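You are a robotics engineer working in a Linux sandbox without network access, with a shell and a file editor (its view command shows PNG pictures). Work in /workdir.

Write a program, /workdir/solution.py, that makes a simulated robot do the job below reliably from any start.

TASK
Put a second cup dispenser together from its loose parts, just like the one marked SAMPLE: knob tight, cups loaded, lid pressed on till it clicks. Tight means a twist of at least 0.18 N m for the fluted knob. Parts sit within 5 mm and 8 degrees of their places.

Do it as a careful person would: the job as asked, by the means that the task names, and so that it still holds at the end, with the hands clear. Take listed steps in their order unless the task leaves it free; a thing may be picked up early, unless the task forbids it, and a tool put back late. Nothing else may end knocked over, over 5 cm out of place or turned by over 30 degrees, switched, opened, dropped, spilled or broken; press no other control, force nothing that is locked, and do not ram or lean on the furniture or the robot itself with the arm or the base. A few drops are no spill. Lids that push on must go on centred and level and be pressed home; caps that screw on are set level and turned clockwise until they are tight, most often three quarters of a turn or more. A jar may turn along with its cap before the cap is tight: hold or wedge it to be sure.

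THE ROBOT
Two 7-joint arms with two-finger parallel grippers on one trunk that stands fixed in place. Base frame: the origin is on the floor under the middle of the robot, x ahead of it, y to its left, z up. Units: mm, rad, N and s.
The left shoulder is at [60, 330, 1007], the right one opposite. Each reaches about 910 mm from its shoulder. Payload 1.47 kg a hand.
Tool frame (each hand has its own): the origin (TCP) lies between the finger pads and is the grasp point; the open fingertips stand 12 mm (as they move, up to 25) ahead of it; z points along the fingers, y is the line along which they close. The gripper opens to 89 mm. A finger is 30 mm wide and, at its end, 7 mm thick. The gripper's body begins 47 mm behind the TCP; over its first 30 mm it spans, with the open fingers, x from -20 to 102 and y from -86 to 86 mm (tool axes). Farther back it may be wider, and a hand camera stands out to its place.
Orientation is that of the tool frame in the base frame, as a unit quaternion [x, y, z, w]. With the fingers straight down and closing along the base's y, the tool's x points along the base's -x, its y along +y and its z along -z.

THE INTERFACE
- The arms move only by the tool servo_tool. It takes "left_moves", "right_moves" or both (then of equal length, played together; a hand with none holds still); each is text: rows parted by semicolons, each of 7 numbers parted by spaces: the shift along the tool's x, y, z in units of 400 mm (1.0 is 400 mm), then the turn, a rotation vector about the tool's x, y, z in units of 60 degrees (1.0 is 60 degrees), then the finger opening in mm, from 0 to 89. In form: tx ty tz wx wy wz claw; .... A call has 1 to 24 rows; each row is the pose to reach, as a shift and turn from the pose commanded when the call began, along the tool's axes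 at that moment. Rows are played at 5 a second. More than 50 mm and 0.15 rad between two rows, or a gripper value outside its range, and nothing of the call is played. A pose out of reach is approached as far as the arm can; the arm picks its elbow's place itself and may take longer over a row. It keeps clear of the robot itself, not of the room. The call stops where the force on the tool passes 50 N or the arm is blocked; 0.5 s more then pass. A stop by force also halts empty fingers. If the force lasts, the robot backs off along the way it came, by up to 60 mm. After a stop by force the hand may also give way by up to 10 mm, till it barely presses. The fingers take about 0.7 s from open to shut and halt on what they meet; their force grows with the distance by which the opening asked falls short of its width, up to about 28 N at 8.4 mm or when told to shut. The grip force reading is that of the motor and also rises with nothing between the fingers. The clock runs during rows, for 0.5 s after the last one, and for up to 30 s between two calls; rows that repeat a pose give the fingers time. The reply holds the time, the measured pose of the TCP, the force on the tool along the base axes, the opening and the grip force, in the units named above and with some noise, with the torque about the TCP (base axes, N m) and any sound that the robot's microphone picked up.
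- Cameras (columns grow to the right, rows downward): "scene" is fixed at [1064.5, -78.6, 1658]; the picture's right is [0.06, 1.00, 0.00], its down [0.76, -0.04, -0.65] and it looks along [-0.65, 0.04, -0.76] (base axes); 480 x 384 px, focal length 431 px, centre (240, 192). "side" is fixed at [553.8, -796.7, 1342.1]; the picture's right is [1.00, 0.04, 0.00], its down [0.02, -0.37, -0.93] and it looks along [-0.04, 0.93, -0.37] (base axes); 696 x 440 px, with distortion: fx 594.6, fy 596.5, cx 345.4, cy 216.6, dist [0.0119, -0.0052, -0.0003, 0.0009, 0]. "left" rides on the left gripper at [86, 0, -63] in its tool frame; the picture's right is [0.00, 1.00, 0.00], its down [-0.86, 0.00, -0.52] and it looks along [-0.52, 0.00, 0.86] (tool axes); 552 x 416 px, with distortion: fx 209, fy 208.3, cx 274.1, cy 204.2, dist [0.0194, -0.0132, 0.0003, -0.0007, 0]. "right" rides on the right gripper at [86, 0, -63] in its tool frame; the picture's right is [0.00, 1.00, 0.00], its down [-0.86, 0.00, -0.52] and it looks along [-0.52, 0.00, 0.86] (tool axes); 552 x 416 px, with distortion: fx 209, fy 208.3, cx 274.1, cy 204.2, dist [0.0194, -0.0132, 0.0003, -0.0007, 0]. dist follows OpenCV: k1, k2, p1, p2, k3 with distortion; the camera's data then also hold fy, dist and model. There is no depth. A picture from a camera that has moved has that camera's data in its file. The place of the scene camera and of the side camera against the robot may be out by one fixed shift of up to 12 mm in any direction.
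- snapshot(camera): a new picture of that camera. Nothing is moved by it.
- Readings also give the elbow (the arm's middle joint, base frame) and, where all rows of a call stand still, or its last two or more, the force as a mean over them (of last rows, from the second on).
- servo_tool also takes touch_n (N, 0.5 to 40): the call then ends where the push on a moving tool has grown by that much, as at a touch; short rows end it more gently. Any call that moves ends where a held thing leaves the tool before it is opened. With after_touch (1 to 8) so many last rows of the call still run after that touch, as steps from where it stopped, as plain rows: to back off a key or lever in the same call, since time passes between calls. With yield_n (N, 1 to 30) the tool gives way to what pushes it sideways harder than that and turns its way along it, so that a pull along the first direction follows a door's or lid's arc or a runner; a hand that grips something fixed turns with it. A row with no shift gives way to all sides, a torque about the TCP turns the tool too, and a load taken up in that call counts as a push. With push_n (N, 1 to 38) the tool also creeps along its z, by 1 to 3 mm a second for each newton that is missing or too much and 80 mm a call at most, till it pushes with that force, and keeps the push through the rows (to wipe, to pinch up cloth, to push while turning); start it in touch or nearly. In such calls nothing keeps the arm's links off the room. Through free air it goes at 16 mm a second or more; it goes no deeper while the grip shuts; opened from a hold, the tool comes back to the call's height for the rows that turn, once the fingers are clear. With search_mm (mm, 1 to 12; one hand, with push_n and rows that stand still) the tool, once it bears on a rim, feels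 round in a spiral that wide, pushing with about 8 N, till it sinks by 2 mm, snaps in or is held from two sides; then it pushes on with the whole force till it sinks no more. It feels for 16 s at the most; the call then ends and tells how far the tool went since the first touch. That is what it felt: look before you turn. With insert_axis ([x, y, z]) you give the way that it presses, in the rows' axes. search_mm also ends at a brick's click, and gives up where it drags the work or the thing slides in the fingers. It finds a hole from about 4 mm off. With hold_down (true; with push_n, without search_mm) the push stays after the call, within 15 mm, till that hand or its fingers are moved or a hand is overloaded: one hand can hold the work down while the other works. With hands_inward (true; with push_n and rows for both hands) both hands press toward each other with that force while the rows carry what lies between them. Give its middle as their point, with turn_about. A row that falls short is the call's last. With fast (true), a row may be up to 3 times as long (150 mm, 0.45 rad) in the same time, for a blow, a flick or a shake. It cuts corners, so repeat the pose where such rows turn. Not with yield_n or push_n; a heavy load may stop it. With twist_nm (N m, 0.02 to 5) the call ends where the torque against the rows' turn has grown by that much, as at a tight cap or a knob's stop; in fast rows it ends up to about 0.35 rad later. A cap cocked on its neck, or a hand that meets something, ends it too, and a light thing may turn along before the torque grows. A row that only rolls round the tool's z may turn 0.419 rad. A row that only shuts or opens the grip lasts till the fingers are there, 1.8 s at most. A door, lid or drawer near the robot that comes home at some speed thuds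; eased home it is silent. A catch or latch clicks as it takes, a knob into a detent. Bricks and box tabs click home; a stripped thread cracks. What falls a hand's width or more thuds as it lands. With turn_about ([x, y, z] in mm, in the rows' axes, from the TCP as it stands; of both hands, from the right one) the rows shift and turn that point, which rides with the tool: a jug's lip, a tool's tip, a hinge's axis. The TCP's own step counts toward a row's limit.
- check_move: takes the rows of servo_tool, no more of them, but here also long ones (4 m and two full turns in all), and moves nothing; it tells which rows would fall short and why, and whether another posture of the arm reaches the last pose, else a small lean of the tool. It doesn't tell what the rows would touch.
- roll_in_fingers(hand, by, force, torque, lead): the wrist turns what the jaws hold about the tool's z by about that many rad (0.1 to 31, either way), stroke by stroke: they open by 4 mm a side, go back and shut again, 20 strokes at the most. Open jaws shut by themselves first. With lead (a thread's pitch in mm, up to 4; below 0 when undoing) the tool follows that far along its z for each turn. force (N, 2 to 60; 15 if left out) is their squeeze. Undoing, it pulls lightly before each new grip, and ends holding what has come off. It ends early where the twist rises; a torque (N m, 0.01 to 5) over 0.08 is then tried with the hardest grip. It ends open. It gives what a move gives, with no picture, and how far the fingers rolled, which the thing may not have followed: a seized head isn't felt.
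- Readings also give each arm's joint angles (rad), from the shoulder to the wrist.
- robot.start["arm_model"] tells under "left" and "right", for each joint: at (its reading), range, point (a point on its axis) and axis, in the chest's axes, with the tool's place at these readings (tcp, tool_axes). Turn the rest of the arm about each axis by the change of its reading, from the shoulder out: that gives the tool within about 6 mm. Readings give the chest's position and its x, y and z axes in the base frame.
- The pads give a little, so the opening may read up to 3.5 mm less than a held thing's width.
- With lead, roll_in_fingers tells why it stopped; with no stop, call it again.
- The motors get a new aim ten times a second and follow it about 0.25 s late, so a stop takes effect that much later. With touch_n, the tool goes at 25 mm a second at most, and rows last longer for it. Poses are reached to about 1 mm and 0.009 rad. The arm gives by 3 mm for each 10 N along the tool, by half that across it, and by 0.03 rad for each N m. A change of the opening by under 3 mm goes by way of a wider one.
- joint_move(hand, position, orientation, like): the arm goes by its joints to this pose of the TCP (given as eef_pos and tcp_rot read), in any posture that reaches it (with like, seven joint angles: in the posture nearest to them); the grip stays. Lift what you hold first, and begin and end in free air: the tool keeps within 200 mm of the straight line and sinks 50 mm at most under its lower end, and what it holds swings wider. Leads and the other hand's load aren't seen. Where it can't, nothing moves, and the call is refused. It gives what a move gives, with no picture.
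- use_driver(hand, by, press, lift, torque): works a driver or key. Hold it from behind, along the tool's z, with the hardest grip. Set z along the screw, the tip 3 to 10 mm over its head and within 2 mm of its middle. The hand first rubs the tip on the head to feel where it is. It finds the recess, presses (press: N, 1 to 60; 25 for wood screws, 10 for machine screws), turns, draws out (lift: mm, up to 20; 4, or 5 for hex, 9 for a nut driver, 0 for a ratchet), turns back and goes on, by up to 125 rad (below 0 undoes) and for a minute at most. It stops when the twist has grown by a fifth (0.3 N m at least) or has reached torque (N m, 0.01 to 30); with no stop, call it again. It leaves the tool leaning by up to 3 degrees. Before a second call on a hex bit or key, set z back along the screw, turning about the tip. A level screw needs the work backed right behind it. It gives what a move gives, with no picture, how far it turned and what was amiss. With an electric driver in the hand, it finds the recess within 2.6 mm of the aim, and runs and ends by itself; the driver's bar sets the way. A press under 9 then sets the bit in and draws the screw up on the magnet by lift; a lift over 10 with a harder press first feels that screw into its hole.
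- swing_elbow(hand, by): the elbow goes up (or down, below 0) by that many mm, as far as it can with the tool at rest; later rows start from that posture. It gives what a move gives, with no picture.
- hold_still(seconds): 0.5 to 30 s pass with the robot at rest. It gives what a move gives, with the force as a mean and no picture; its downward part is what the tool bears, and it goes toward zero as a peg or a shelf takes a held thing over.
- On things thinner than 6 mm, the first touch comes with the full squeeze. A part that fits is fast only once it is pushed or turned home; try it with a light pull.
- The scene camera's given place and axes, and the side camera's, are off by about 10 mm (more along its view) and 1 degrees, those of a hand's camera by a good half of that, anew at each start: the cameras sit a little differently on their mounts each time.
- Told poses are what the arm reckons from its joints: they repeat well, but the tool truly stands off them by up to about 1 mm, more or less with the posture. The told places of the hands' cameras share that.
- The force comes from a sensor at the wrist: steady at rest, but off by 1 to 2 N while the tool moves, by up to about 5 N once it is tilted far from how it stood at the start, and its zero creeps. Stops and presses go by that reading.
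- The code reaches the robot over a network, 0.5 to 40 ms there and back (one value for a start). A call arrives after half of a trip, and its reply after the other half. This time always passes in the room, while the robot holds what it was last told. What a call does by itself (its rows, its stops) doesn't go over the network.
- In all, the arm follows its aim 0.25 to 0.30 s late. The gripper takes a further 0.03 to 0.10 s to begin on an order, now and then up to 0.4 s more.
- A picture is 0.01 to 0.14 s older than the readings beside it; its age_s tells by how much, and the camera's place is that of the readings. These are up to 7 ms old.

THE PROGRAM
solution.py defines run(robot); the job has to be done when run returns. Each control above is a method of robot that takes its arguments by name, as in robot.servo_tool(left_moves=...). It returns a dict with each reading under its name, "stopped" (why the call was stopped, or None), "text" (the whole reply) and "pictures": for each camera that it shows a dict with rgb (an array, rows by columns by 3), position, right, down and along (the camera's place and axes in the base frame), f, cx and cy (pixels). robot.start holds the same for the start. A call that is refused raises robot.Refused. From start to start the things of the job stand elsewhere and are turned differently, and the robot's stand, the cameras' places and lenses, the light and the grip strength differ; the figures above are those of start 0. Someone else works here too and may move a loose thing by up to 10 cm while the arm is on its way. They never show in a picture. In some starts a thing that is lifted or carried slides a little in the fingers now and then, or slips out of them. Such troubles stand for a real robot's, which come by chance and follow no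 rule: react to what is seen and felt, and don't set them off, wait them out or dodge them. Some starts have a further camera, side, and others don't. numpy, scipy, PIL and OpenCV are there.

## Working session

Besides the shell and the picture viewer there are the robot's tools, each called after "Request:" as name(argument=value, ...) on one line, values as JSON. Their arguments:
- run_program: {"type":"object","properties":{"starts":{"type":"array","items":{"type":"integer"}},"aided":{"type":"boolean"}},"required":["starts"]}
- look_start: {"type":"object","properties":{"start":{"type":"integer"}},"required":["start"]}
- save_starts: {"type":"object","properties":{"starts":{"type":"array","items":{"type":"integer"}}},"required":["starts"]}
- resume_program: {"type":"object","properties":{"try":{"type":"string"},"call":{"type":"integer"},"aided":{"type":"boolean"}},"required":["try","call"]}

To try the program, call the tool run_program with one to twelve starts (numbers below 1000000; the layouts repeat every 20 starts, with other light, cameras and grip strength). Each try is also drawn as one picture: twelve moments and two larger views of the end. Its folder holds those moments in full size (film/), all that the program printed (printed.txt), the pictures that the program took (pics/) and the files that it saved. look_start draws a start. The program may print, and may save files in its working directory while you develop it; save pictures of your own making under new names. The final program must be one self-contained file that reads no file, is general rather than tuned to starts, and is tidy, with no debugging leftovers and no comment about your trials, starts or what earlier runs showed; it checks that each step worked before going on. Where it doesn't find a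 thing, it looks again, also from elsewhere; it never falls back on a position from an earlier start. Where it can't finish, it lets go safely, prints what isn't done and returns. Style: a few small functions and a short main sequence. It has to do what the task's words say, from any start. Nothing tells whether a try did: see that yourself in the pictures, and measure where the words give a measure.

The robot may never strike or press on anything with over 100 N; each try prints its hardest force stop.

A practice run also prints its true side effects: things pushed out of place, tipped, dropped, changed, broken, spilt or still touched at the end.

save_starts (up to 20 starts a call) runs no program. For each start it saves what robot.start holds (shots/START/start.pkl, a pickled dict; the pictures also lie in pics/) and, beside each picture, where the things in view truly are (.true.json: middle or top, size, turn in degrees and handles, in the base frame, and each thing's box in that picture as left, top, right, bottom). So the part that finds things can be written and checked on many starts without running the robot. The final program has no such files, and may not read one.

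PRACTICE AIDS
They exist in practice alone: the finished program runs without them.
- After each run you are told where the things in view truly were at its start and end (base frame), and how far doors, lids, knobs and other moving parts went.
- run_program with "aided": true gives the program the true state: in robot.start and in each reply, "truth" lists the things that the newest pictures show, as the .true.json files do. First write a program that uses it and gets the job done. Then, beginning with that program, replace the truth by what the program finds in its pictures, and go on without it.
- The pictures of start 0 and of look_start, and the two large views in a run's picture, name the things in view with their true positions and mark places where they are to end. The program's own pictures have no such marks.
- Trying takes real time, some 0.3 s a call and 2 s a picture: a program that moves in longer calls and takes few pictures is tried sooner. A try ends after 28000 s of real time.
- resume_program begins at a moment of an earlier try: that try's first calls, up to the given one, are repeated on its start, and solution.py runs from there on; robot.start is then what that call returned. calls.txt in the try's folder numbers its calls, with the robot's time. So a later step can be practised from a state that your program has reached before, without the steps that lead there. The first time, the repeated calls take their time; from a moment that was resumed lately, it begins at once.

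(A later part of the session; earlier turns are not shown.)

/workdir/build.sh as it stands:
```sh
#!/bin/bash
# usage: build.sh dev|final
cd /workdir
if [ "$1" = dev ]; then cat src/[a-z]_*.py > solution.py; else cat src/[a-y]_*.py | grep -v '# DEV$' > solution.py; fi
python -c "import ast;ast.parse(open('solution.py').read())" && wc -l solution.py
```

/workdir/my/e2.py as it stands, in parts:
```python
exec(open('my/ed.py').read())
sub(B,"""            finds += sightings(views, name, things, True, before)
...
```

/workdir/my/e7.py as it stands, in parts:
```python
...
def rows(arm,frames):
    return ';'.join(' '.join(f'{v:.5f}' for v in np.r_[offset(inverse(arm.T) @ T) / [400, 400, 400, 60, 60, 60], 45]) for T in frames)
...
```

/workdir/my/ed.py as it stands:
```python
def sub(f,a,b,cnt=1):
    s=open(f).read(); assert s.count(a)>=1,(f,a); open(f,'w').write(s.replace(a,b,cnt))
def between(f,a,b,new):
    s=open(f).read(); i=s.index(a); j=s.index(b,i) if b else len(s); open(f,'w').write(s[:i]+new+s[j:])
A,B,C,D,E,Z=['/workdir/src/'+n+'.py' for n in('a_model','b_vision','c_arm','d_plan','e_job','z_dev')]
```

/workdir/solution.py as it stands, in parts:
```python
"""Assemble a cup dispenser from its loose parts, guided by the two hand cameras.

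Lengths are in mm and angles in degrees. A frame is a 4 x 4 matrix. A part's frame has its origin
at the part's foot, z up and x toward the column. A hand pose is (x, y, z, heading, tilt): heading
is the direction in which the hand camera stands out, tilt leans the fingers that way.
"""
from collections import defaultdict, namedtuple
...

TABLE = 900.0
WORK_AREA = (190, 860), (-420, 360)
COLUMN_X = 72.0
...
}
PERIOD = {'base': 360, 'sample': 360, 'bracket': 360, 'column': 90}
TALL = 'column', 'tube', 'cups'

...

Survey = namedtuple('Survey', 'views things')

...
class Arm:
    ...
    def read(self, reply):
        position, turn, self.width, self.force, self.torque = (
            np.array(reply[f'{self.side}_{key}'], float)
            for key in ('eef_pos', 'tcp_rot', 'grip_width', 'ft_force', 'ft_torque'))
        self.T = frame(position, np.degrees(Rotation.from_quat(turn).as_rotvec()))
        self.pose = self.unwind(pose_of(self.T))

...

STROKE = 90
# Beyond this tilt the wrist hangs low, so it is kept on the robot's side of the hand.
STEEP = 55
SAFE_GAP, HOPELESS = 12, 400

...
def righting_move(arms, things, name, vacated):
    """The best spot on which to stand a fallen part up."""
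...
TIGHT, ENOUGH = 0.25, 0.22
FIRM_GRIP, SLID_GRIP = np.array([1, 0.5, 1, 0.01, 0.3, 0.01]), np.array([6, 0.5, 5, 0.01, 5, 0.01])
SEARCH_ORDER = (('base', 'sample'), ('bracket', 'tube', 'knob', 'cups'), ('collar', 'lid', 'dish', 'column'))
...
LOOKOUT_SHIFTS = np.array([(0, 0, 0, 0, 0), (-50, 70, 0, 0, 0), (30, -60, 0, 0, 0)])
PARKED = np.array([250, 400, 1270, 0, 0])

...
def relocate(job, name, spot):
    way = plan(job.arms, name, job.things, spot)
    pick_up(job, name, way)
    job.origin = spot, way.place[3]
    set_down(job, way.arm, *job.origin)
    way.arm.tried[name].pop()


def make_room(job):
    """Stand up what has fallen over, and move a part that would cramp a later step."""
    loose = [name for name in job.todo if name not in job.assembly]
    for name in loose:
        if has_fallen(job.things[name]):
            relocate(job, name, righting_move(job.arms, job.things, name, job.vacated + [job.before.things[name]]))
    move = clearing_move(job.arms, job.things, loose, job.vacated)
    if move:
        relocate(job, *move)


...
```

View /workdir/runs/020_start122/film.png

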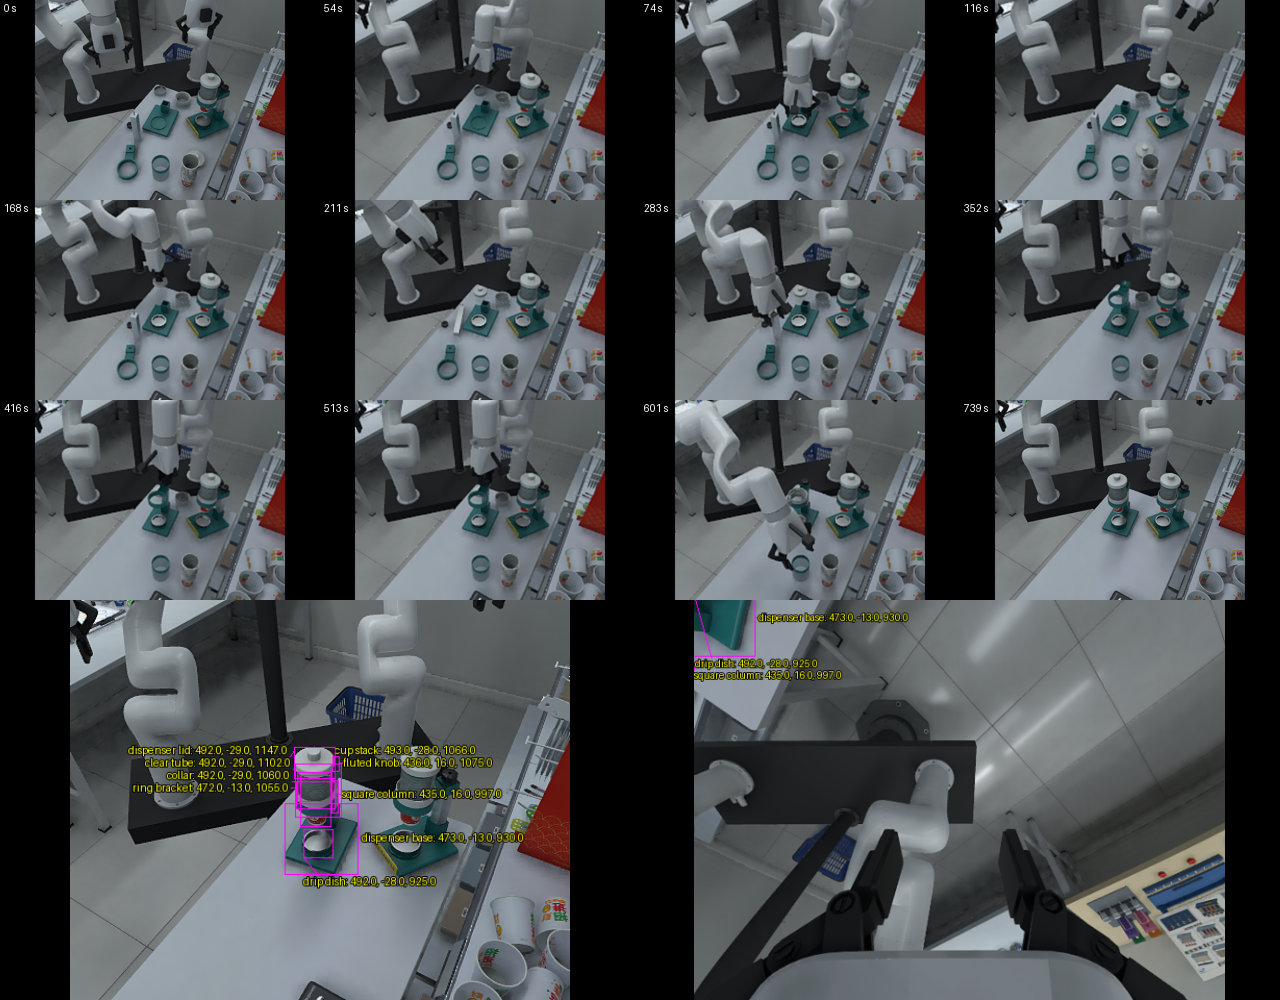

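```bash
cd /workdir && cat > my/e3.py <<'EOF'
exec(open('my/ed.py').read())
sub(A,'''"""Assemble a cup dispenser from its loose parts, guided by the two hand cameras.

Lengths''','''"""Assemble a cup dispenser from its loose parts, guided by the two hand cameras.

The parts are found by matching their outlines to the pictures. Each is gripped, measured in the
fingers, lowered into its seat by feel and checked there. After a setback the table is looked over anew.

Lengths''')
sub(A,"""TABLE = 900.0
WORK_AREA""","""# The table's height, the stretch of it that is searched, and the column's distance from the cups' axis.
TABLE = 900.0
WORK_AREA""")
sub(A,"""PERIOD = {'base': 360, 'sample': 360, 'bracket': 360, 'column': 90}
TALL""","""# The turn after which a part that is not round looks the same, and the parts that can fall over.
PERIOD = {'base': 360, 'sample': 360, 'bracket': 360, 'column': 90}
TALL""")
sub(B,"""Survey = namedtuple(""","""# The pictures of a look over the table, and the things found in them.
Survey = namedtuple(""")
sub(D,"""STROKE = 90
""","""# How far the wrist turns the knob in one stroke.
STROKE = 90
""")
sub(D,"""SAFE_GAP, HOPELESS""","""# The gap that a plan should keep, and the cost at which one is not worth trying.
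SAFE_GAP, HOPELESS""")
sub(E,"""FIRM_GRIP, SLID_GRIP""","""# Expected errors of a part's place between the pads.
FIRM_GRIP, SLID_GRIP""")
sub(E,"""PARKED = np.array""","""PARKED = np.array""")
sub(E,"""            relocate(job, name, righting_move(job.arms, job.things, name, job.vacated + [job.before.things[name]]))
""","""            vacated = job.vacated + [job.before.things[name]]
            relocate(job, name, righting_move(job.arms, job.things, name, vacated))
""")
EOF
python my/e3.py && ./build.sh final && awk 'length>120{print FILENAME": "FNR": "length}' solution.py; python -m pyflakes solution.py 2>&1 | head; grep -n "note(\|DEV\|truth\|open(" solution.py; python - <<'EOF'
import ast,re
s=open('/workdir/solution.py').read(); t=ast.parse(s)
names=[n.name for n in ast.walk(t) if isinstance(n,(ast.FunctionDef,ast.ClassDef))]+[x.id for n in t.body if isinstance(n,ast.Assign) for tt in n.targets for x in ast.walk(tt) if isinstance(x,ast.Name)]+['defaultdict','namedtuple','partial','product','attrgetter','itemgetter']
print([n for n in names if len(re.findall(r'\b'+n+r'\b',s))<2])
print(sorted([(n.end_lineno-n.lineno+1,n.name) for n in ast.walk(t) if isinstance(n,ast.FunctionDef)])[-8:], sum(isinstance(n,ast.FunctionDef) for n in ast.walk(t)))
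EOF
```

```text
1196 solution.py
python3.13: No module named pyflakes
[]
[(19, 'risk'), (20, '__init__'), (20, 'take_hold'), (24, 'install'), (24, 'plan_with'), (25, 'candidates'), (29, 'survey'), (33, 'fit')] 113
```

Request:
run_program(starts=[96,97,98,99,100,101,103,104,105,106,107,108])

```text
start 96: the program ran to its end; ended at 571 s after 299 calls; force stops 0; side effects: none; picture: runs/021_start96/film.png
truly, at the start (base frame, mm): dispenser base middle [447.0, 0.0, 930.0], turned -138.0 degrees; drip dish middle [372.0, 167.0, 909.0], turned 140.0 degrees; square column middle [595.0, 6.0, 981.0], turned -62.0 degrees; ring bracket middle [642.0, -109.0, 912.0], turned -127.0 degrees; collar middle [620.0, 142.0, 917.0], turned 43.0 degrees; clear tube middle [557.0, 78.0, 937.0], turned -53.0 degrees; cup stack middle [663.0, 41.0, 968.0], turned -70.0 degrees; fluted knob middle [339.0, 238.0, 908.0], turned 88.0 degrees; dispenser lid middle [285.0, 110.0, 915.0], turned -79.0 degrees; sample cup dispenser middle [502.0, 268.0, 1031.0], turned 10.0 degrees
truly, at the end (base frame, mm): dispenser base middle [447.0, 0.0, 930.0], turned -138.0 degrees; drip dish middle [432.0, 17.0, 925.0], turned 141.0 degrees; square column middle [479.0, -35.0, 997.0], turned -48.0 degrees; ring bracket middle [448.0, 0.0, 1055.0], turned -138.0 degrees; collar middle [430.0, 19.0, 1060.0], turned 6.0 degrees; clear tube middle [430.0, 19.0, 1102.0], turned -55.0 degrees; cup stack middle [430.0, 18.0, 1066.0], turned -56.0 degrees; fluted knob middle [479.0, -35.0, 1075.0], turned 101.0 degrees; dispenser lid middle [430.0, 19.0, 1147.0], turned -83.0 degrees; sample cup dispenser middle [502.0, 268.0, 1031.0], turned 10.0 degrees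; gift bag cord middle [644.0, 556.0, 1276.0]
truly, parts that move: blank ticket holder slides from 0 (shut) to 1533 (open) mm: 0 at the start, 0 to 0 on the way, 0 at the end; scanner power key slides from 0 (shut) to 2 (open) mm: -0 at the start, -0 to -0 on the way, -0 at the end; scan key slides from 0 (shut) to 2 (open) mm: -0 at the start, -0 to -0 on the way, -0 at the end
Setback: the bracket is not where it was
The dispenser is assembled.

start 97: the program ran to its end; ended at 534 s after 288 calls; force stops 0; side effects: none; picture: runs/021_start97/film.png
truly, at the start (base frame, mm): dispenser base middle [540.0, -55.0, 930.0], turned -46.0 degrees; drip dish middle [362.0, 9.0, 909.0], turned -63.0 degrees; square column middle [446.0, -107.0, 981.0], turned -63.0 degrees; ring bracket middle [708.0, -265.0, 912.0], turned -166.0 degrees; collar middle [434.0, 72.0, 917.0], turned -44.0 degrees; clear tube middle [745.0, -10.0, 937.0], turned 43.0 degrees; cup stack middle [670.0, -87.0, 968.0], turned -15.0 degrees; fluted knob middle [622.0, -189.0, 908.0], turned 83.0 degrees; dispenser lid middle [680.0, 58.0, 915.0], turned 67.0 degrees; sample cup dispenser middle [538.0, 162.0, 1031.0], turned 10.0 degrees
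truly, at the end (base frame, mm): dispenser base middle [540.0, -55.0, 930.0], turned -46.0 degrees; drip dish middle [523.0, -71.0, 925.0], turned -79.0 degrees; square column middle [575.0, -22.0, 997.0], turned -46.0 degrees; ring bracket middle [541.0, -54.0, 1055.0], turned -46.0 degrees; collar middle [522.0, -71.0, 1060.0], turned -89.0 degrees; clear tube middle [523.0, -71.0, 1102.0], turned 11.0 degrees; cup stack middle [522.0, -71.0, 1066.0], turned -3.0 degrees; fluted knob middle [574.0, -22.0, 1075.0], turned 133.0 degrees; dispenser lid middle [522.0, -71.0, 1147.0], turned 77.0 degrees; gift bag cord middle [679.0, 450.0, 1276.0]
truly, parts that move: blank ticket holder slides from 0 (shut) to 1533 (open) mm: 0 at the start, 0 to 0 on the way, 0 at the end; scanner power key slides from 0 (shut) to 2 (open) mm: -0 at the start, -0 to -0 on the way, -0 at the end; scan key slides from 0 (shut) to 2 (open) mm: -0 at the start, -0 to -0 on the way, -0 at the end; single cup ticket holder slides from 0 (shut) to 1045 (open) mm: 0 at the start, 0 to 0 on the way, 0 at the end
The dispenser is assembled.

start 98: the program ran to its end; ended at 542 s after 282 calls; force stops 0; side effects: none; picture: runs/021_start98/film.png
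truly, at the start (base frame, mm): dispenser base middle [550.0, -10.0, 930.0], turned -90.0 degrees; drip dish middle [423.0, -7.0, 909.0], turned 11.0 degrees; square column middle [563.0, -118.0, 981.0], turned -124.0 degrees; ring bracket middle [516.0, -263.0, 912.0], turned 70.0 degrees; collar middle [522.0, 125.0, 917.0], turned 2.0 degrees; clear tube middle [732.0, -119.0, 937.0], turned -78.0 degrees; cup stack middle [646.0, -141.0, 968.0], turned -111.0 degrees; fluted knob middle [498.0, 196.0, 908.0], turned 76.0 degrees; dispenser lid middle [704.0, -23.0, 915.0], turned -80.0 degrees; sample cup dispenser middle [694.0, 134.0, 1031.0], turned -35.0 degrees; scanner power key middle [685.0, -230.0, 924.0], slid to -0.0 (shut 0.0, open 2.0); scan key middle [717.0, -230.0, 924.0], slid to -0.0 (shut 0.0, open 2.0)
truly, at the end (base frame, mm): dispenser base middle [551.0, -9.0, 930.0], turned -93.0 degrees; drip dish middle [528.0, -9.0, 925.0], turned 9.0 degrees; square column middle [599.0, -12.0, 997.0], turned -93.0 degrees; ring bracket middle [552.0, -9.0, 1055.0], turned -93.0 degrees; collar middle [527.0, -9.0, 1060.0], turned -1.0 degrees; clear tube middle [527.0, -9.0, 1102.0], turned -62.0 degrees; cup stack middle [527.0, -9.0, 1066.0], turned -109.0 degrees; fluted knob middle [598.0, -12.0, 1075.0], turned 34.0 degrees; dispenser lid middle [527.0, -9.0, 1147.0], turned -127.0 degrees
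truly, parts that move: scanner power key slides from 0 (shut) to 2 (open) mm: -0 at the start, -0 to -0 on the way, -0 at the end; scan key slides from 0 (shut) to 2 (open) mm: -0 at the start, -0 to -0 on the way, -0 at the end; blank ticket holder slides from 0 (shut) to 1533 (open) mm: 0 at the start, 0 to 0 on the way, 0 at the end
The dispenser is assembled.

start 99: the program ran to its end; ended at 553 s after 293 calls; force stops 0; side effects: none; picture: runs/021_start99/film.png
truly, at the start (base frame, mm): dispenser base middle [545.0, -49.0, 930.0], turned -43.0 degrees; drip dish middle [433.0, -125.0, 909.0], turned 177.0 degrees; square column middle [549.0, -188.0, 981.0], turned -39.0 degrees; ring bracket middle [650.0, -248.0, 912.0], turned 116.0 degrees; collar middle [358.0, 3.0, 917.0], turned -66.0 degrees; clear tube middle [724.0, -2.0, 937.0], turned -168.0 degrees; cup stack middle [699.0, -124.0, 968.0], turned -147.0 degrees; fluted knob middle [426.0, 40.0, 908.0], turned 130.0 degrees; dispenser lid middle [644.0, 64.0, 915.0], turned -46.0 degrees; sample cup dispenser middle [538.0, 162.0, 1031.0], turned 10.0 degrees; gift bag cord middle [679.0, 450.0, 1276.0]
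truly, at the end (base frame, mm): dispenser base middle [545.0, -49.0, 930.0], turned -43.0 degrees; drip dish middle [528.0, -66.0, 925.0], turned 179.0 degrees; square column middle [577.0, -14.0, 997.0], turned -43.0 degrees; ring bracket middle [545.0, -48.0, 1055.0], turned -43.0 degrees; collar middle [528.0, -66.0, 1060.0], turned -79.0 degrees; clear tube middle [527.0, -67.0, 1102.0], turned -166.0 degrees; cup stack middle [527.0, -67.0, 1066.0], turned -130.0 degrees; fluted knob middle [577.0, -14.0, 1075.0], turned 120.0 degrees; dispenser lid middle [527.0, -67.0, 1147.0], turned -30.0 degrees; gift bag cord middle [679.0, 450.0, 1276.0]
truly, parts that move: scanner power key slides from 0 (shut) to 2 (open) mm: -0 at the start, -0 to -0 on the way, -0 at the end; scan key slides from 0 (shut) to 2 (open) mm: -0 at the start, -0 to -0 on the way, -0 at the end; blank ticket holder slides from 0 (shut) to 1533 (open) mm: 0 at the start, 0 to 0 on the way, 0 at the end
The dispenser is assembled.

start 100: the program ran to its end; ended at 610 s after 319 calls; force stops 0; side effects: none; picture: runs/021_start100/film.png
truly, at the start (base frame, mm): dispenser base middle [523.0, -60.0, 930.0], turned -60.0 degrees; drip dish middle [356.0, 94.0, 909.0], turned -151.0 degrees; square column middle [612.0, -109.0, 981.0], turned -45.0 degrees; ring bracket middle [701.0, -227.0, 912.0], turned 63.0 degrees; collar middle [429.0, 33.0, 917.0], turned 65.0 degrees; clear tube middle [745.0, 10.0, 937.0], turned -81.0 degrees; cup stack middle [686.0, -69.0, 968.0], turned 13.0 degrees; fluted knob middle [524.0, -218.0, 908.0], turned -151.0 degrees; dispenser lid middle [644.0, 41.0, 915.0], turned -49.0 degrees; sample cup dispenser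 middle [538.0, 162.0, 1031.0], turned 10.0 degrees
truly, at the end (base frame, mm): dispenser base middle [524.0, -61.0, 930.0], turned -61.0 degrees; drip dish middle [504.0, -72.0, 925.0], turned -123.0 degrees; square column middle [566.0, -38.0, 997.0], turned -61.0 degrees; ring bracket middle [525.0, -60.0, 1055.0], turned -61.0 degrees; collar middle [502.0, -73.0, 1060.0], turned 79.0 degrees; clear tube middle [502.0, -73.0, 1102.0], turned -109.0 degrees; cup stack middle [502.0, -73.0, 1066.0], turned -22.0 degrees; fluted knob middle [565.0, -38.0, 1075.0], turned -102.0 degrees; dispenser lid middle [502.0, -73.0, 1147.0], turned -52.0 degrees; gift bag cord middle [679.0, 450.0, 1276.0]
truly, parts that move: blank ticket holder slides from 0 (shut) to 1533 (open) mm: 0 at the start, 0 to 0 on the way, 0 at the end; scanner power key slides from 0 (shut) to 2 (open) mm: -0 at the start, -0 to -0 on the way, -0 at the end; scan key slides from 0 (shut) to 2 (open) mm: -0 at the start, -0 to -0 on the way, -0 at the end
Setback: the cups slipped out of the fingers
The dispenser is assembled.

start 101: the program ran to its end; ended at 593 s after 311 calls; force stops 0; side effects: none; picture: runs/021_start101/film.png
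truly, at the start (base frame, mm): dispenser base middle [499.0, 25.0, 930.0], turned -44.0 degrees; drip dish middle [330.0, 92.0, 909.0], turned -102.0 degrees; square column middle [564.0, -58.0, 981.0], turned -55.0 degrees; ring bracket middle [679.0, -230.0, 912.0], turned -134.0 degrees; collar middle [440.0, 124.0, 917.0], turned -41.0 degrees; clear tube middle [544.0, -145.0, 937.0], turned 47.0 degrees; cup stack middle [716.0, 21.0, 968.0], turned -146.0 degrees; fluted knob middle [432.0, -63.0, 908.0], turned 27.0 degrees; dispenser lid middle [625.0, 76.0, 915.0], turned -41.0 degrees; sample cup dispenser middle [538.0, 232.0, 1031.0], turned 10.0 degrees
truly, at the end (base frame, mm): dispenser base middle [499.0, 25.0, 930.0], turned -44.0 degrees; drip dish middle [482.0, 9.0, 925.0], turned -96.0 degrees; square column middle [532.0, 59.0, 997.0], turned -44.0 degrees; ring bracket middle [499.0, 26.0, 1055.0], turned -45.0 degrees; collar middle [481.0, 8.0, 1060.0], turned -11.0 degrees; clear tube middle [481.0, 9.0, 1102.0], turned 53.0 degrees; cup stack middle [481.0, 8.0, 1066.0], turned -137.0 degrees; fluted knob middle [532.0, 59.0, 1075.0], turned 119.0 degrees; dispenser lid middle [481.0, 8.0, 1147.0], turned -115.0 degrees; sample cup dispenser middle [538.0, 232.0, 1031.0], turned 10.0 degrees; gift bag cord middle [679.0, 521.0, 1276.0]
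truly, parts that move: scanner power key slides from 0 (shut) to 2 (open) mm: -0 at the start, -0 to -0 on the way, -0 at the end; blank ticket holder slides from 0 (shut) to 1533 (open) mm: 0 at the start, 0 to 0 on the way, 0 at the end; scan key slides from 0 (shut) to 2 (open) mm: -0 at the start, -0 to -0 on the way, -0 at the end; single cup ticket holder slides from 0 (shut) to 1045 (open) mm: 0 at the start, 0 to 0 on the way, 0 at the end
Setback: the dish is not where it was
The dispenser is assembled.

start 103: the program ran to its end; ended at 504 s after 265 calls; force stops 0; side effects: none; picture: runs/021_start103/film.png
truly, at the start (base frame, mm): dispenser base middle [537.0, 28.0, 930.0], turned -45.0 degrees; drip dish middle [431.0, -35.0, 909.0], turned -36.0 degrees; square column middle [612.0, 107.0, 981.0], turned -76.0 degrees; ring bracket middle [591.0, -100.0, 912.0], turned -48.0 degrees; collar middle [384.0, 173.0, 917.0], turned 50.0 degrees; clear tube middle [694.0, 65.0, 937.0], turned 171.0 degrees; cup stack middle [732.0, -191.0, 968.0], turned 168.0 degrees; fluted knob middle [656.0, -25.0, 908.0], turned 12.0 degrees; dispenser lid middle [342.0, 84.0, 915.0], turned 122.0 degrees; sample cup dispenser middle [537.0, 233.0, 1031.0], turned 10.0 degrees
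truly, at the end (base frame, mm): dispenser base middle [538.0, 29.0, 930.0], turned -46.0 degrees; drip dish middle [521.0, 12.0, 925.0], turned -36.0 degrees; square column middle [572.0, 62.0, 997.0], turned -136.0 degrees; ring bracket middle [538.0, 30.0, 1055.0], turned -46.0 degrees; collar middle [520.0, 12.0, 1060.0], turned 36.0 degrees; clear tube middle [518.0, 12.0, 1102.0], turned 171.0 degrees; cup stack middle [519.0, 13.0, 1066.0], turned -178.0 degrees; fluted knob middle [572.0, 62.0, 1075.0], turned -15.0 degrees; dispenser lid middle [518.0, 12.0, 1147.0], turned 134.0 degrees; sample cup dispenser middle [537.0, 233.0, 1031.0], turned 10.0 degrees; gift bag cord middle [679.0, 521.0, 1276.0]
truly, parts that move: scanner power key slides from 0 (shut) to 2 (open) mm: -0 at the start, -0 to -0 on the way, -0 at the end; scan key slides from 0 (shut) to 2 (open) mm: -0 at the start, -0 to -0 on the way, -0 at the end; blank ticket holder slides from 0 (shut) to 1533 (open) mm: 0 at the start, 0 to 0 on the way, 0 at the end
The dispenser is assembled.

start 104: the program ran to its end; ended at 551 s after 280 calls; force stops 0; side effects: none; picture: runs/021_start104/film.png
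truly, at the start (base frame, mm): dispenser base middle [550.0, -10.0, 930.0], turned -90.0 degrees; drip dish middle [465.0, 227.0, 909.0], turned 109.0 degrees; square column middle [561.0, -136.0, 981.0], turned -122.0 degrees; ring bracket middle [537.0, -246.0, 912.0], turned -69.0 degrees; collar middle [500.0, 126.0, 917.0], turned -119.0 degrees; clear tube middle [653.0, -134.0, 937.0], turned -79.0 degrees; cup stack middle [427.0, -35.0, 968.0], turned 103.0 degrees; fluted knob middle [506.0, -106.0, 908.0], turned -49.0 degrees; dispenser lid middle [714.0, -28.0, 915.0], turned -106.0 degrees; sample cup dispenser middle [694.0, 134.0, 1031.0], turned -35.0 degrees; scanner power key middle [685.0, -230.0, 924.0], slid to -0.0 (shut 0.0, open 2.0); scan key middle [717.0, -230.0, 924.0], slid to -0.0 (shut 0.0, open 2.0)
truly, at the end (base frame, mm): dispenser base middle [550.0, -10.0, 930.0], turned -90.0 degrees; drip dish middle [526.0, -10.0, 925.0], turned 93.0 degrees; square column middle [598.0, -10.0, 997.0], turned -90.0 degrees; ring bracket middle [551.0, -10.0, 1055.0], turned -90.0 degrees; collar middle [526.0, -10.0, 1060.0], turned -120.0 degrees; clear tube middle [525.0, -10.0, 1102.0], turned -62.0 degrees; cup stack middle [525.0, -10.0, 1066.0], turned 95.0 degrees; fluted knob middle [597.0, -10.0, 1075.0], turned 19.0 degrees; dispenser lid middle [525.0, -10.0, 1147.0], turned -151.0 degrees
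truly, parts that move: scanner power key slides from 0 (shut) to 2 (open) mm: -0 at the start, -0 to -0 on the way, -0 at the end; scan key slides from 0 (shut) to 2 (open) mm: -0 at the start, -0 to -0 on the way, -0 at the end; blank ticket holder slides from 0 (shut) to 1533 (open) mm: 0 at the start, 0 to 0 on the way, 0 at the end
The dispenser is assembled.

start 105: the program ran to its end; ended at 585 s after 302 calls; force stops 0; side effects: none; picture: runs/021_start105/film.png
truly, at the start (base frame, mm): dispenser base middle [499.0, -46.0, 930.0], turned -43.0 degrees; drip dish middle [326.0, 21.0, 909.0], turned -9.0 degrees; square column middle [642.0, -56.0, 981.0], turned -53.0 degrees; ring bracket middle [695.0, -198.0, 912.0], turned -58.0 degrees; collar middle [429.0, 71.0, 917.0], turned -43.0 degrees; clear tube middle [692.0, -5.0, 937.0], turned 48.0 degrees; cup stack middle [544.0, -200.0, 968.0], turned -179.0 degrees; fluted knob middle [384.0, -33.0, 908.0], turned 133.0 degrees; dispenser lid middle [622.0, 50.0, 915.0], turned -45.0 degrees; sample cup dispenser middle [538.0, 162.0, 1031.0], turned 10.0 degrees
truly, at the end (base frame, mm): dispenser base middle [499.0, -46.0, 930.0], turned -43.0 degrees; drip dish middle [483.0, -64.0, 925.0], turned -67.0 degrees; square column middle [531.0, -11.0, 997.0], turned -43.0 degrees; ring bracket middle [499.0, -45.0, 1055.0], turned -43.0 degrees; collar middle [482.0, -64.0, 1060.0], turned -69.0 degrees; clear tube middle [482.0, -64.0, 1102.0], turned 39.0 degrees; cup stack middle [482.0, -64.0, 1066.0], turned -157.0 degrees; fluted knob middle [531.0, -11.0, 1075.0], turned -156.0 degrees; dispenser lid middle [482.0, -64.0, 1147.0], turned -46.0 degrees
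truly, parts that move: scanner power key slides from 0 (shut) to 2 (open) mm: -0 at the start, -0 to -0 on the way, -0 at the end; scan key slides from 0 (shut) to 2 (open) mm: -0 at the start, -0 to -0 on the way, -0 at the end; blank ticket holder slides from 0 (shut) to 1533 (open) mm: 0 at the start, 0 to 0 on the way, 0 at the end
Setback: the lid is not where it was
The dispenser is assembled.

start 106: the program ran to its end; ended at 543 s after 285 calls; force stops 0; side effects: none; picture: runs/021_start106/film.png
truly, at the start (base frame, mm): dispenser base middle [537.0, 28.0, 930.0], turned -45.0 degrees; drip dish middle [345.0, 148.0, 909.0], turned -34.0 degrees; square column middle [609.0, -43.0, 981.0], turned -21.0 degrees; ring bracket middle [644.0, -143.0, 912.0], turned 158.0 degrees; collar middle [452.0, 94.0, 917.0], turned -47.0 degrees; clear tube middle [716.0, 63.0, 937.0], turned 91.0 degrees; cup stack middle [473.0, -72.0, 968.0], turned -126.0 degrees; fluted knob middle [374.0, 70.0, 908.0], turned 12.0 degrees; dispenser lid middle [645.0, 124.0, 915.0], turned -37.0 degrees; sample cup dispenser middle [538.0, 232.0, 1031.0], turned 10.0 degrees
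truly, at the end (base frame, mm): dispenser base middle [537.0, 28.0, 930.0], turned -45.0 degrees; drip dish middle [520.0, 12.0, 925.0], turned -78.0 degrees; square column middle [571.0, 62.0, 997.0], turned -45.0 degrees; ring bracket middle [538.0, 29.0, 1055.0], turned -45.0 degrees; collar middle [520.0, 11.0, 1060.0], turned -30.0 degrees; clear tube middle [520.0, 11.0, 1102.0], turned 97.0 degrees; cup stack middle [520.0, 11.0, 1066.0], turned -111.0 degrees; fluted knob middle [571.0, 62.0, 1075.0], turned 20.0 degrees; dispenser lid middle [519.0, 10.0, 1147.0], turned -8.0 degrees; sample cup dispenser middle [538.0, 232.0, 1031.0], turned 10.0 degrees; gift bag cord middle [679.0, 521.0, 1276.0]
truly, parts that move: blank ticket holder slides from 0 (shut) to 1533 (open) mm: 0 at the start, 0 to 0 on the way, 0 at the end; scanner power key slides from 0 (shut) to 2 (open) mm: -0 at the start, -0 to -0 on the way, -0 at the end; scan key slides from 0 (shut) to 2 (open) mm: -0 at the start, -0 to -0 on the way, -0 at the end
The dispenser is assembled.

start 107: the program ran to its end; ended at 555 s after 288 calls; force stops 0; side effects: none; picture: runs/021_start107/film.png
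truly, at the start (base frame, mm): dispenser base middle [550.0, -10.0, 930.0], turned -90.0 degrees; drip dish middle [443.0, 114.0, 909.0], turned 166.0 degrees; square column middle [546.0, -147.0, 981.0], turned -95.0 degrees; ring bracket middle [457.0, -204.0, 912.0], turned -15.0 degrees; collar middle [466.0, 216.0, 917.0], turned -132.0 degrees; clear tube middle [569.0, -310.0, 937.0], turned -89.0 degrees; cup stack middle [608.0, -176.0, 968.0], turned -89.0 degrees; fluted knob middle [556.0, 159.0, 908.0], turned 59.0 degrees; dispenser lid middle [702.0, -62.0, 915.0], turned 35.0 degrees; sample cup dispenser middle [694.0, 134.0, 1031.0], turned -35.0 degrees
truly, at the end (base frame, mm): dispenser base middle [550.0, -10.0, 930.0], turned -90.0 degrees; drip dish middle [527.0, -10.0, 925.0], turned 152.0 degrees; square column middle [598.0, -10.0, 997.0], turned -90.0 degrees; ring bracket middle [551.0, -10.0, 1055.0], turned -90.0 degrees; collar middle [526.0, -10.0, 1060.0], turned -133.0 degrees; clear tube middle [526.0, -10.0, 1102.0], turned -92.0 degrees; cup stack middle [526.0, -11.0, 1066.0], turned -69.0 degrees; fluted knob middle [597.0, -10.0, 1075.0], turned 80.0 degrees; dispenser lid middle [525.0, -10.0, 1147.0], turned 6.0 degrees
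truly, parts that move: scanner power key slides from 0 (shut) to 2 (open) mm: -0 at the start, -0 to -0 on the way, -0 at the end; scan key slides from 0 (shut) to 2 (open) mm: -0 at the start, -0 to -0 on the way, -0 at the end; blank ticket holder slides from 0 (shut) to 1533 (open) mm: 0 at the start, 0 to 0 on the way, 0 at the end; single cup ticket holder slides from 0 (shut) to 1045 (open) mm: 0 at the start, 0 to 0 on the way, 0 at the end
Setback: the tube is not where it was
The dispenser is assembled.

start 108: the program ran to its end; ended at 501 s after 268 calls; force stops 0; side effects: none; picture: runs/021_start108/film.png
truly, at the start (base frame, mm): dispenser base middle [537.0, -42.0, 930.0], turned -45.0 degrees; drip dish middle [383.0, -26.0, 909.0], turned -104.0 degrees; square column middle [637.0, -139.0, 981.0], turned -62.0 degrees; ring bracket middle [694.0, -242.0, 912.0], turned -21.0 degrees; collar middle [427.0, 79.0, 917.0], turned -45.0 degrees; clear tube middle [696.0, 37.0, 937.0], turned -173.0 degrees; cup stack middle [554.0, -222.0, 968.0], turned -109.0 degrees; fluted knob middle [325.0, 24.0, 908.0], turned 12.0 degrees; dispenser lid middle [681.0, -89.0, 915.0], turned 135.0 degrees; sample cup dispenser middle [538.0, 162.0, 1031.0], turned 10.0 degrees
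truly, at the end (base frame, mm): dispenser base middle [538.0, -42.0, 930.0], turned -45.0 degrees; drip dish middle [520.0, -58.0, 925.0], turned -74.0 degrees; square column middle [571.0, -9.0, 997.0], turned -45.0 degrees; ring bracket middle [539.0, -42.0, 1055.0], turned -45.0 degrees; collar middle [520.0, -60.0, 1060.0], turned -73.0 degrees; clear tube middle [520.0, -60.0, 1102.0], turned 157.0 degrees; cup stack middle [521.0, -60.0, 1066.0], turned -90.0 degrees; fluted knob middle [571.0, -9.0, 1075.0], turned 30.0 degrees; dispenser lid middle [520.0, -60.0, 1147.0], turned 90.0 degrees; gift bag cord middle [679.0, 450.0, 1276.0]
truly, parts that move: scanner power key slides from 0 (shut) to 2 (open) mm: -0 at the start, -0 to -0 on the way, -0 at the end; scan key slides from 0 (shut) to 2 (open) mm: -0 at the start, -0 to -0 on the way, -0 at the end; blank ticket holder slides from 0 (shut) to 1533 (open) mm: 0 at the start, 0 to 0 on the way, 0 at the end
The dispenser is assembled.
```

```bash
cd /workdir && cp solution.py my/final_v1.py && cat src/[a-y]_*.py | grep -v '# DEV$' | cmp - solution.py && echo same && ls runs/021_start103 && head -c 1500 runs/021_start103/calls.txt && echo ... && grep -c . runs/021_start103/calls.txt && tail -n 12 runs/021_start103/calls.txt | cut -c1-400
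```

```text
same
calls.txt
film
film.png
pics
printed.txt
solution.py
1 4.0 s servo_tool
2 4.0 s snapshot
3 7.7 s servo_tool
4 7.7 s snapshot
5 10.4 s servo_tool
6 14.2 s servo_tool
7 14.2 s snapshot
8 17.9 s servo_tool
9 17.9 s snapshot
10 20.6 s servo_tool
11 53.9 s servo_tool
12 53.9 s snapshot
13 55.2 s servo_tool
14 55.2 s snapshot
15 56.4 s servo_tool
16 58.3 s servo_tool
17 60.0 s servo_tool
18 61.3 s servo_tool
19 63.5 s servo_tool
20 63.5 s snapshot
21 66.9 s servo_tool
22 66.9 s snapshot
23 69.0 s servo_tool
24 70.7 s servo_tool
25 71.6 s servo_tool
26 72.8 s servo_tool
27 72.8 s snapshot
28 81.1 s servo_tool
29 84.8 s servo_tool
30 84.8 s snapshot
31 86.0 s servo_tool
32 86.0 s snapshot
33 87.2 s servo_tool
34 90.5 s servo_tool
35 91.6 s servo_tool
36 93.4 s servo_tool
37 97.0 s servo_tool
38 97.0 s snapshot
39 100.4 s servo_tool
40 100.4 s snapshot
41 102.6 s servo_tool
42 106.2 s servo_tool
43 107.2 s servo_tool
44 108.7 s servo_tool
45 108.7 s snapshot
46 115.8 s servo_tool
47 120.0 s servo_tool
48 120.0 s snapshot
49 121.4 s servo_tool
50 121.4 s snapshot
51 122.7 s servo_tool
52 124.6 s servo_tool
53 125.8 s servo_tool
54 127.1 s servo_tool
55 129.3 s servo_tool
56 129.3 s snapshot
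57 132.6 s servo_tool
58 132.7 s snapshot
59 134.8 s servo_tool
60 138.0 s servo_tool
61 138.9 s servo_tool
62 140.1 s servo_tool
63 140.1 s snapshot
64 147.8 s servo_tool
65 152.6 s servo_tool
66 152.6 s snapshot
67 153.8 s servo_tool
68 153.8 s snapshot
69 154.8 s servo_tool
70 156.6 s servo_tool
71 157.5 s servo_tool
72 158.8 s servo_tool
73 161.2 ...
265
254 483.5 s servo_tool
255 487.1 s servo_tool
256 487.1 s snapshot
257 490.7 s servo_tool
258 490.7 s snapshot
259 492.5 s servo_tool
260 494.3 s servo_tool
261 496.7 s servo_tool
262 497.6 s servo_tool
263 498.8 s servo_tool
264 498.8 s snapshot
265 503.5 s servo_tool
```

View /workdir/runs/021_start103/film.png

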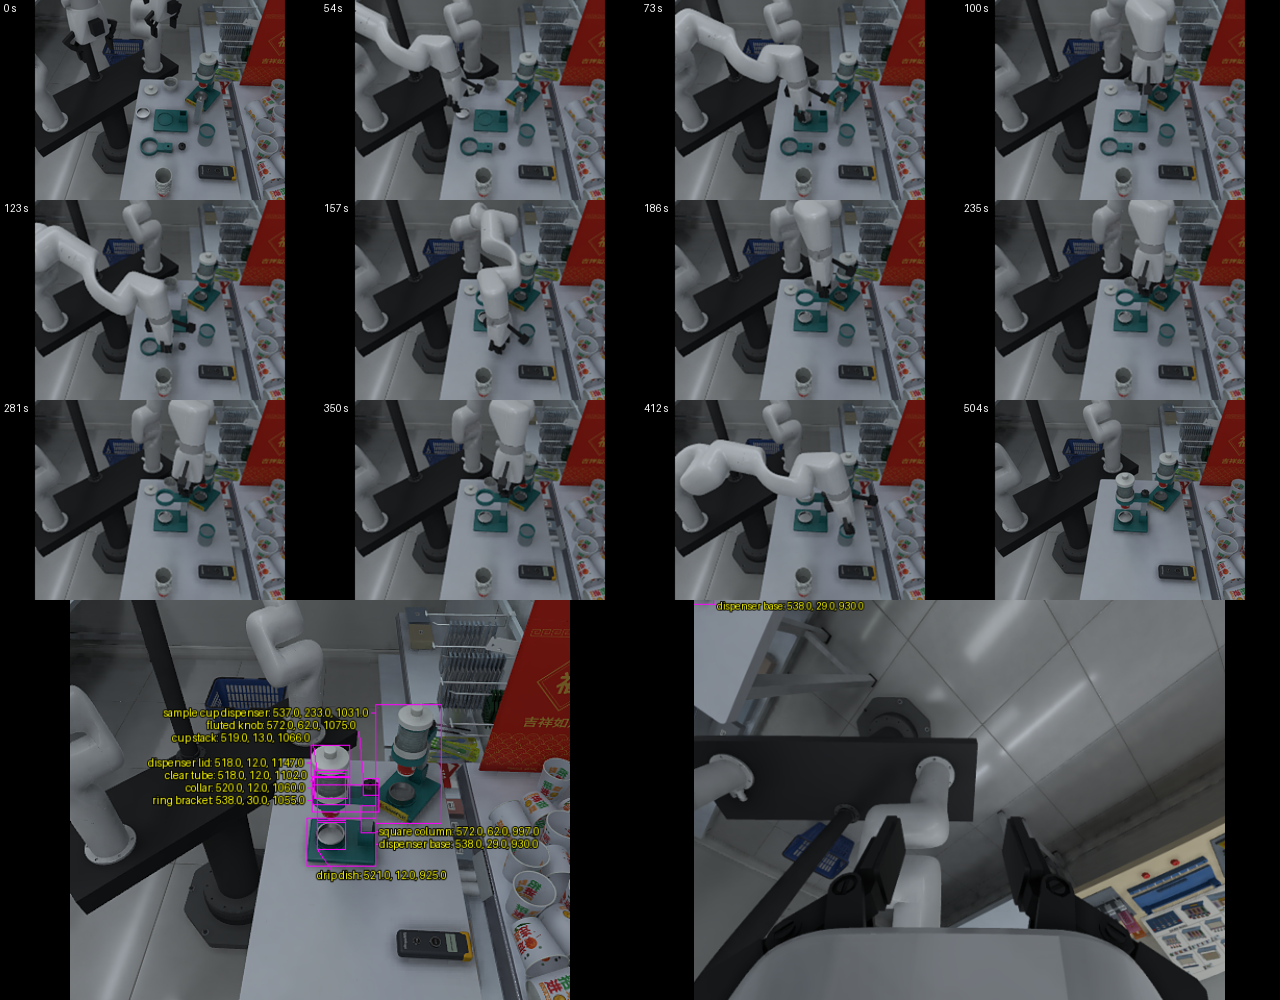

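```bash
cd /workdir && cat > my/chk.py <<'EOF'
import numpy as np, sys
# start: base x y yaw | dish | column | bracket | collar | tube | cups | knob | lid  (true end places as reported)
def check(rows):
    for line in rows.strip().splitlines():
        v=np.array(line.replace('|',' ').split(),float); s,b,yaw,P=int(v[0]),v[1:3],np.radians(v[3]+90),v[4:].reshape(-1,2)
        d=np.array([np.cos(yaw),np.sin(yaw)]); want=b+np.outer([-24,48,1.5,-24,-24,-24,48,-24],d)
        e=np.linalg.norm(P-want,axis=1); print(s,e.round(1),'max',e.max().round(1))
check(sys.stdin.read())
EOF
python my/chk.py <<'EOF'
96 447 0 -138|432 17|479 -35|448 0|430 19|430 19|430 18|479 -35|430 19
97 540 -55 -46|523 -71|575 -22|541 -54|522 -71|523 -71|522 -71|574 -22|522 -71
98 551 -9 -93|528 -9|599 -12|552 -9|527 -9|527 -9|527 -9|598 -12|527 -9
99 545 -49 -43|528 -66|577 -14|545 -48|528 -66|527 -67|527 -67|577 -14|527 -67
100 524 -61 -61|504 -72|566 -38|525 -60|502 -73|502 -73|502 -73|565 -38|502 -73
101 499 25 -44|482 9|532 59|499 26|481 8|481 9|481 8|532 59|481 8
103 538 29 -46|521 12|572 62|538 30|520 12|518 12|519 13|572 62|518 12
104 550 -10 -90|526 -10|598 -10|551 -10|526 -10|525 -10|525 -10|597 -10|525 -10
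105 499 -46 -43|483 -64|531 -11|499 -45|482 -64|482 -64|482 -64|531 -11|482 -64
106 537 28 -45|520 12|571 62|538 29|520 11|520 11|520 11|571 62|519 10
107 550 -10 -90|527 -10|598 -10|551 -10|526 -10|526 -10|526 -11|597 -10|525 -10
108 538 -42 -45|520 -58|571 -9|539 -42|520 -60|520 -60|521 -60|571 -9|520 -60
EOF
ls runs/021_start103/film | tail -5
python - <<'EOF'
import cv2,glob,numpy as np
ims=[]
for d in sorted(glob.glob('/workdir/runs/021_*'),key=lambda s:int(s.split('start')[1])):
    f=sorted(glob.glob(d+'/film/*.png'))
    im=cv2.imread(d+'/film.png')[400:600,960:1280]; im=cv2.resize(im[:,35:285],None,fx=1.7,fy=1.7,interpolation=cv2.INTER_CUBIC)
    cv2.putText(im,d.split('start')[1],(5,25),0,0.8,(0,255,255),2); ims.append(im)
cv2.imwrite('/workdir/my/ends_021.png',np.vstack([np.hstack(ims[i:i+4]) for i in (0,4,8)]))
EOF
```

```text
96 [1.3 0.7 1.1 1.5 1.5 1.  0.7 1.5] max 1.5
97 [0.7 0.6 0.1 1.  0.7 1.  0.6 1. ] max 1.0
98 [1.6 0.5 0.5 1.3 1.3 1.3 1.1 1.3] max 1.6
99 [0.8 0.7 1.  0.8 1.7 1.7 0.7 1.7] max 1.7
100 [1.2 0.3 0.4 1.1 1.1 1.1 1.  1.1] max 1.2
101 [1.3 0.6 1.  1.4 1.8 1.4 0.6 1.4] max 1.8
103 [0.4 0.6 1.1 0.8 2.8 1.9 0.6 2.8] max 2.8
104 [0.  0.  0.5 0.  1.  1.  1.  1. ] max 1.0
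105 [0.6 0.7 1.  0.8 0.8 0.8 0.7 0.8] max 1.0
106 [1.  0.1 0.1 0.  0.  0.  0.1 1.5] max 1.5
107 [1.  0.  0.5 0.  0.  1.  1.  1. ] max 1.0
108 [1.4 1.3 1.1 1.5 1.5 1.  1.3 1.5] max 1.5
07_235s.png
08_281s.png
09_350s.png
10_412s.png
11_504s.png
```

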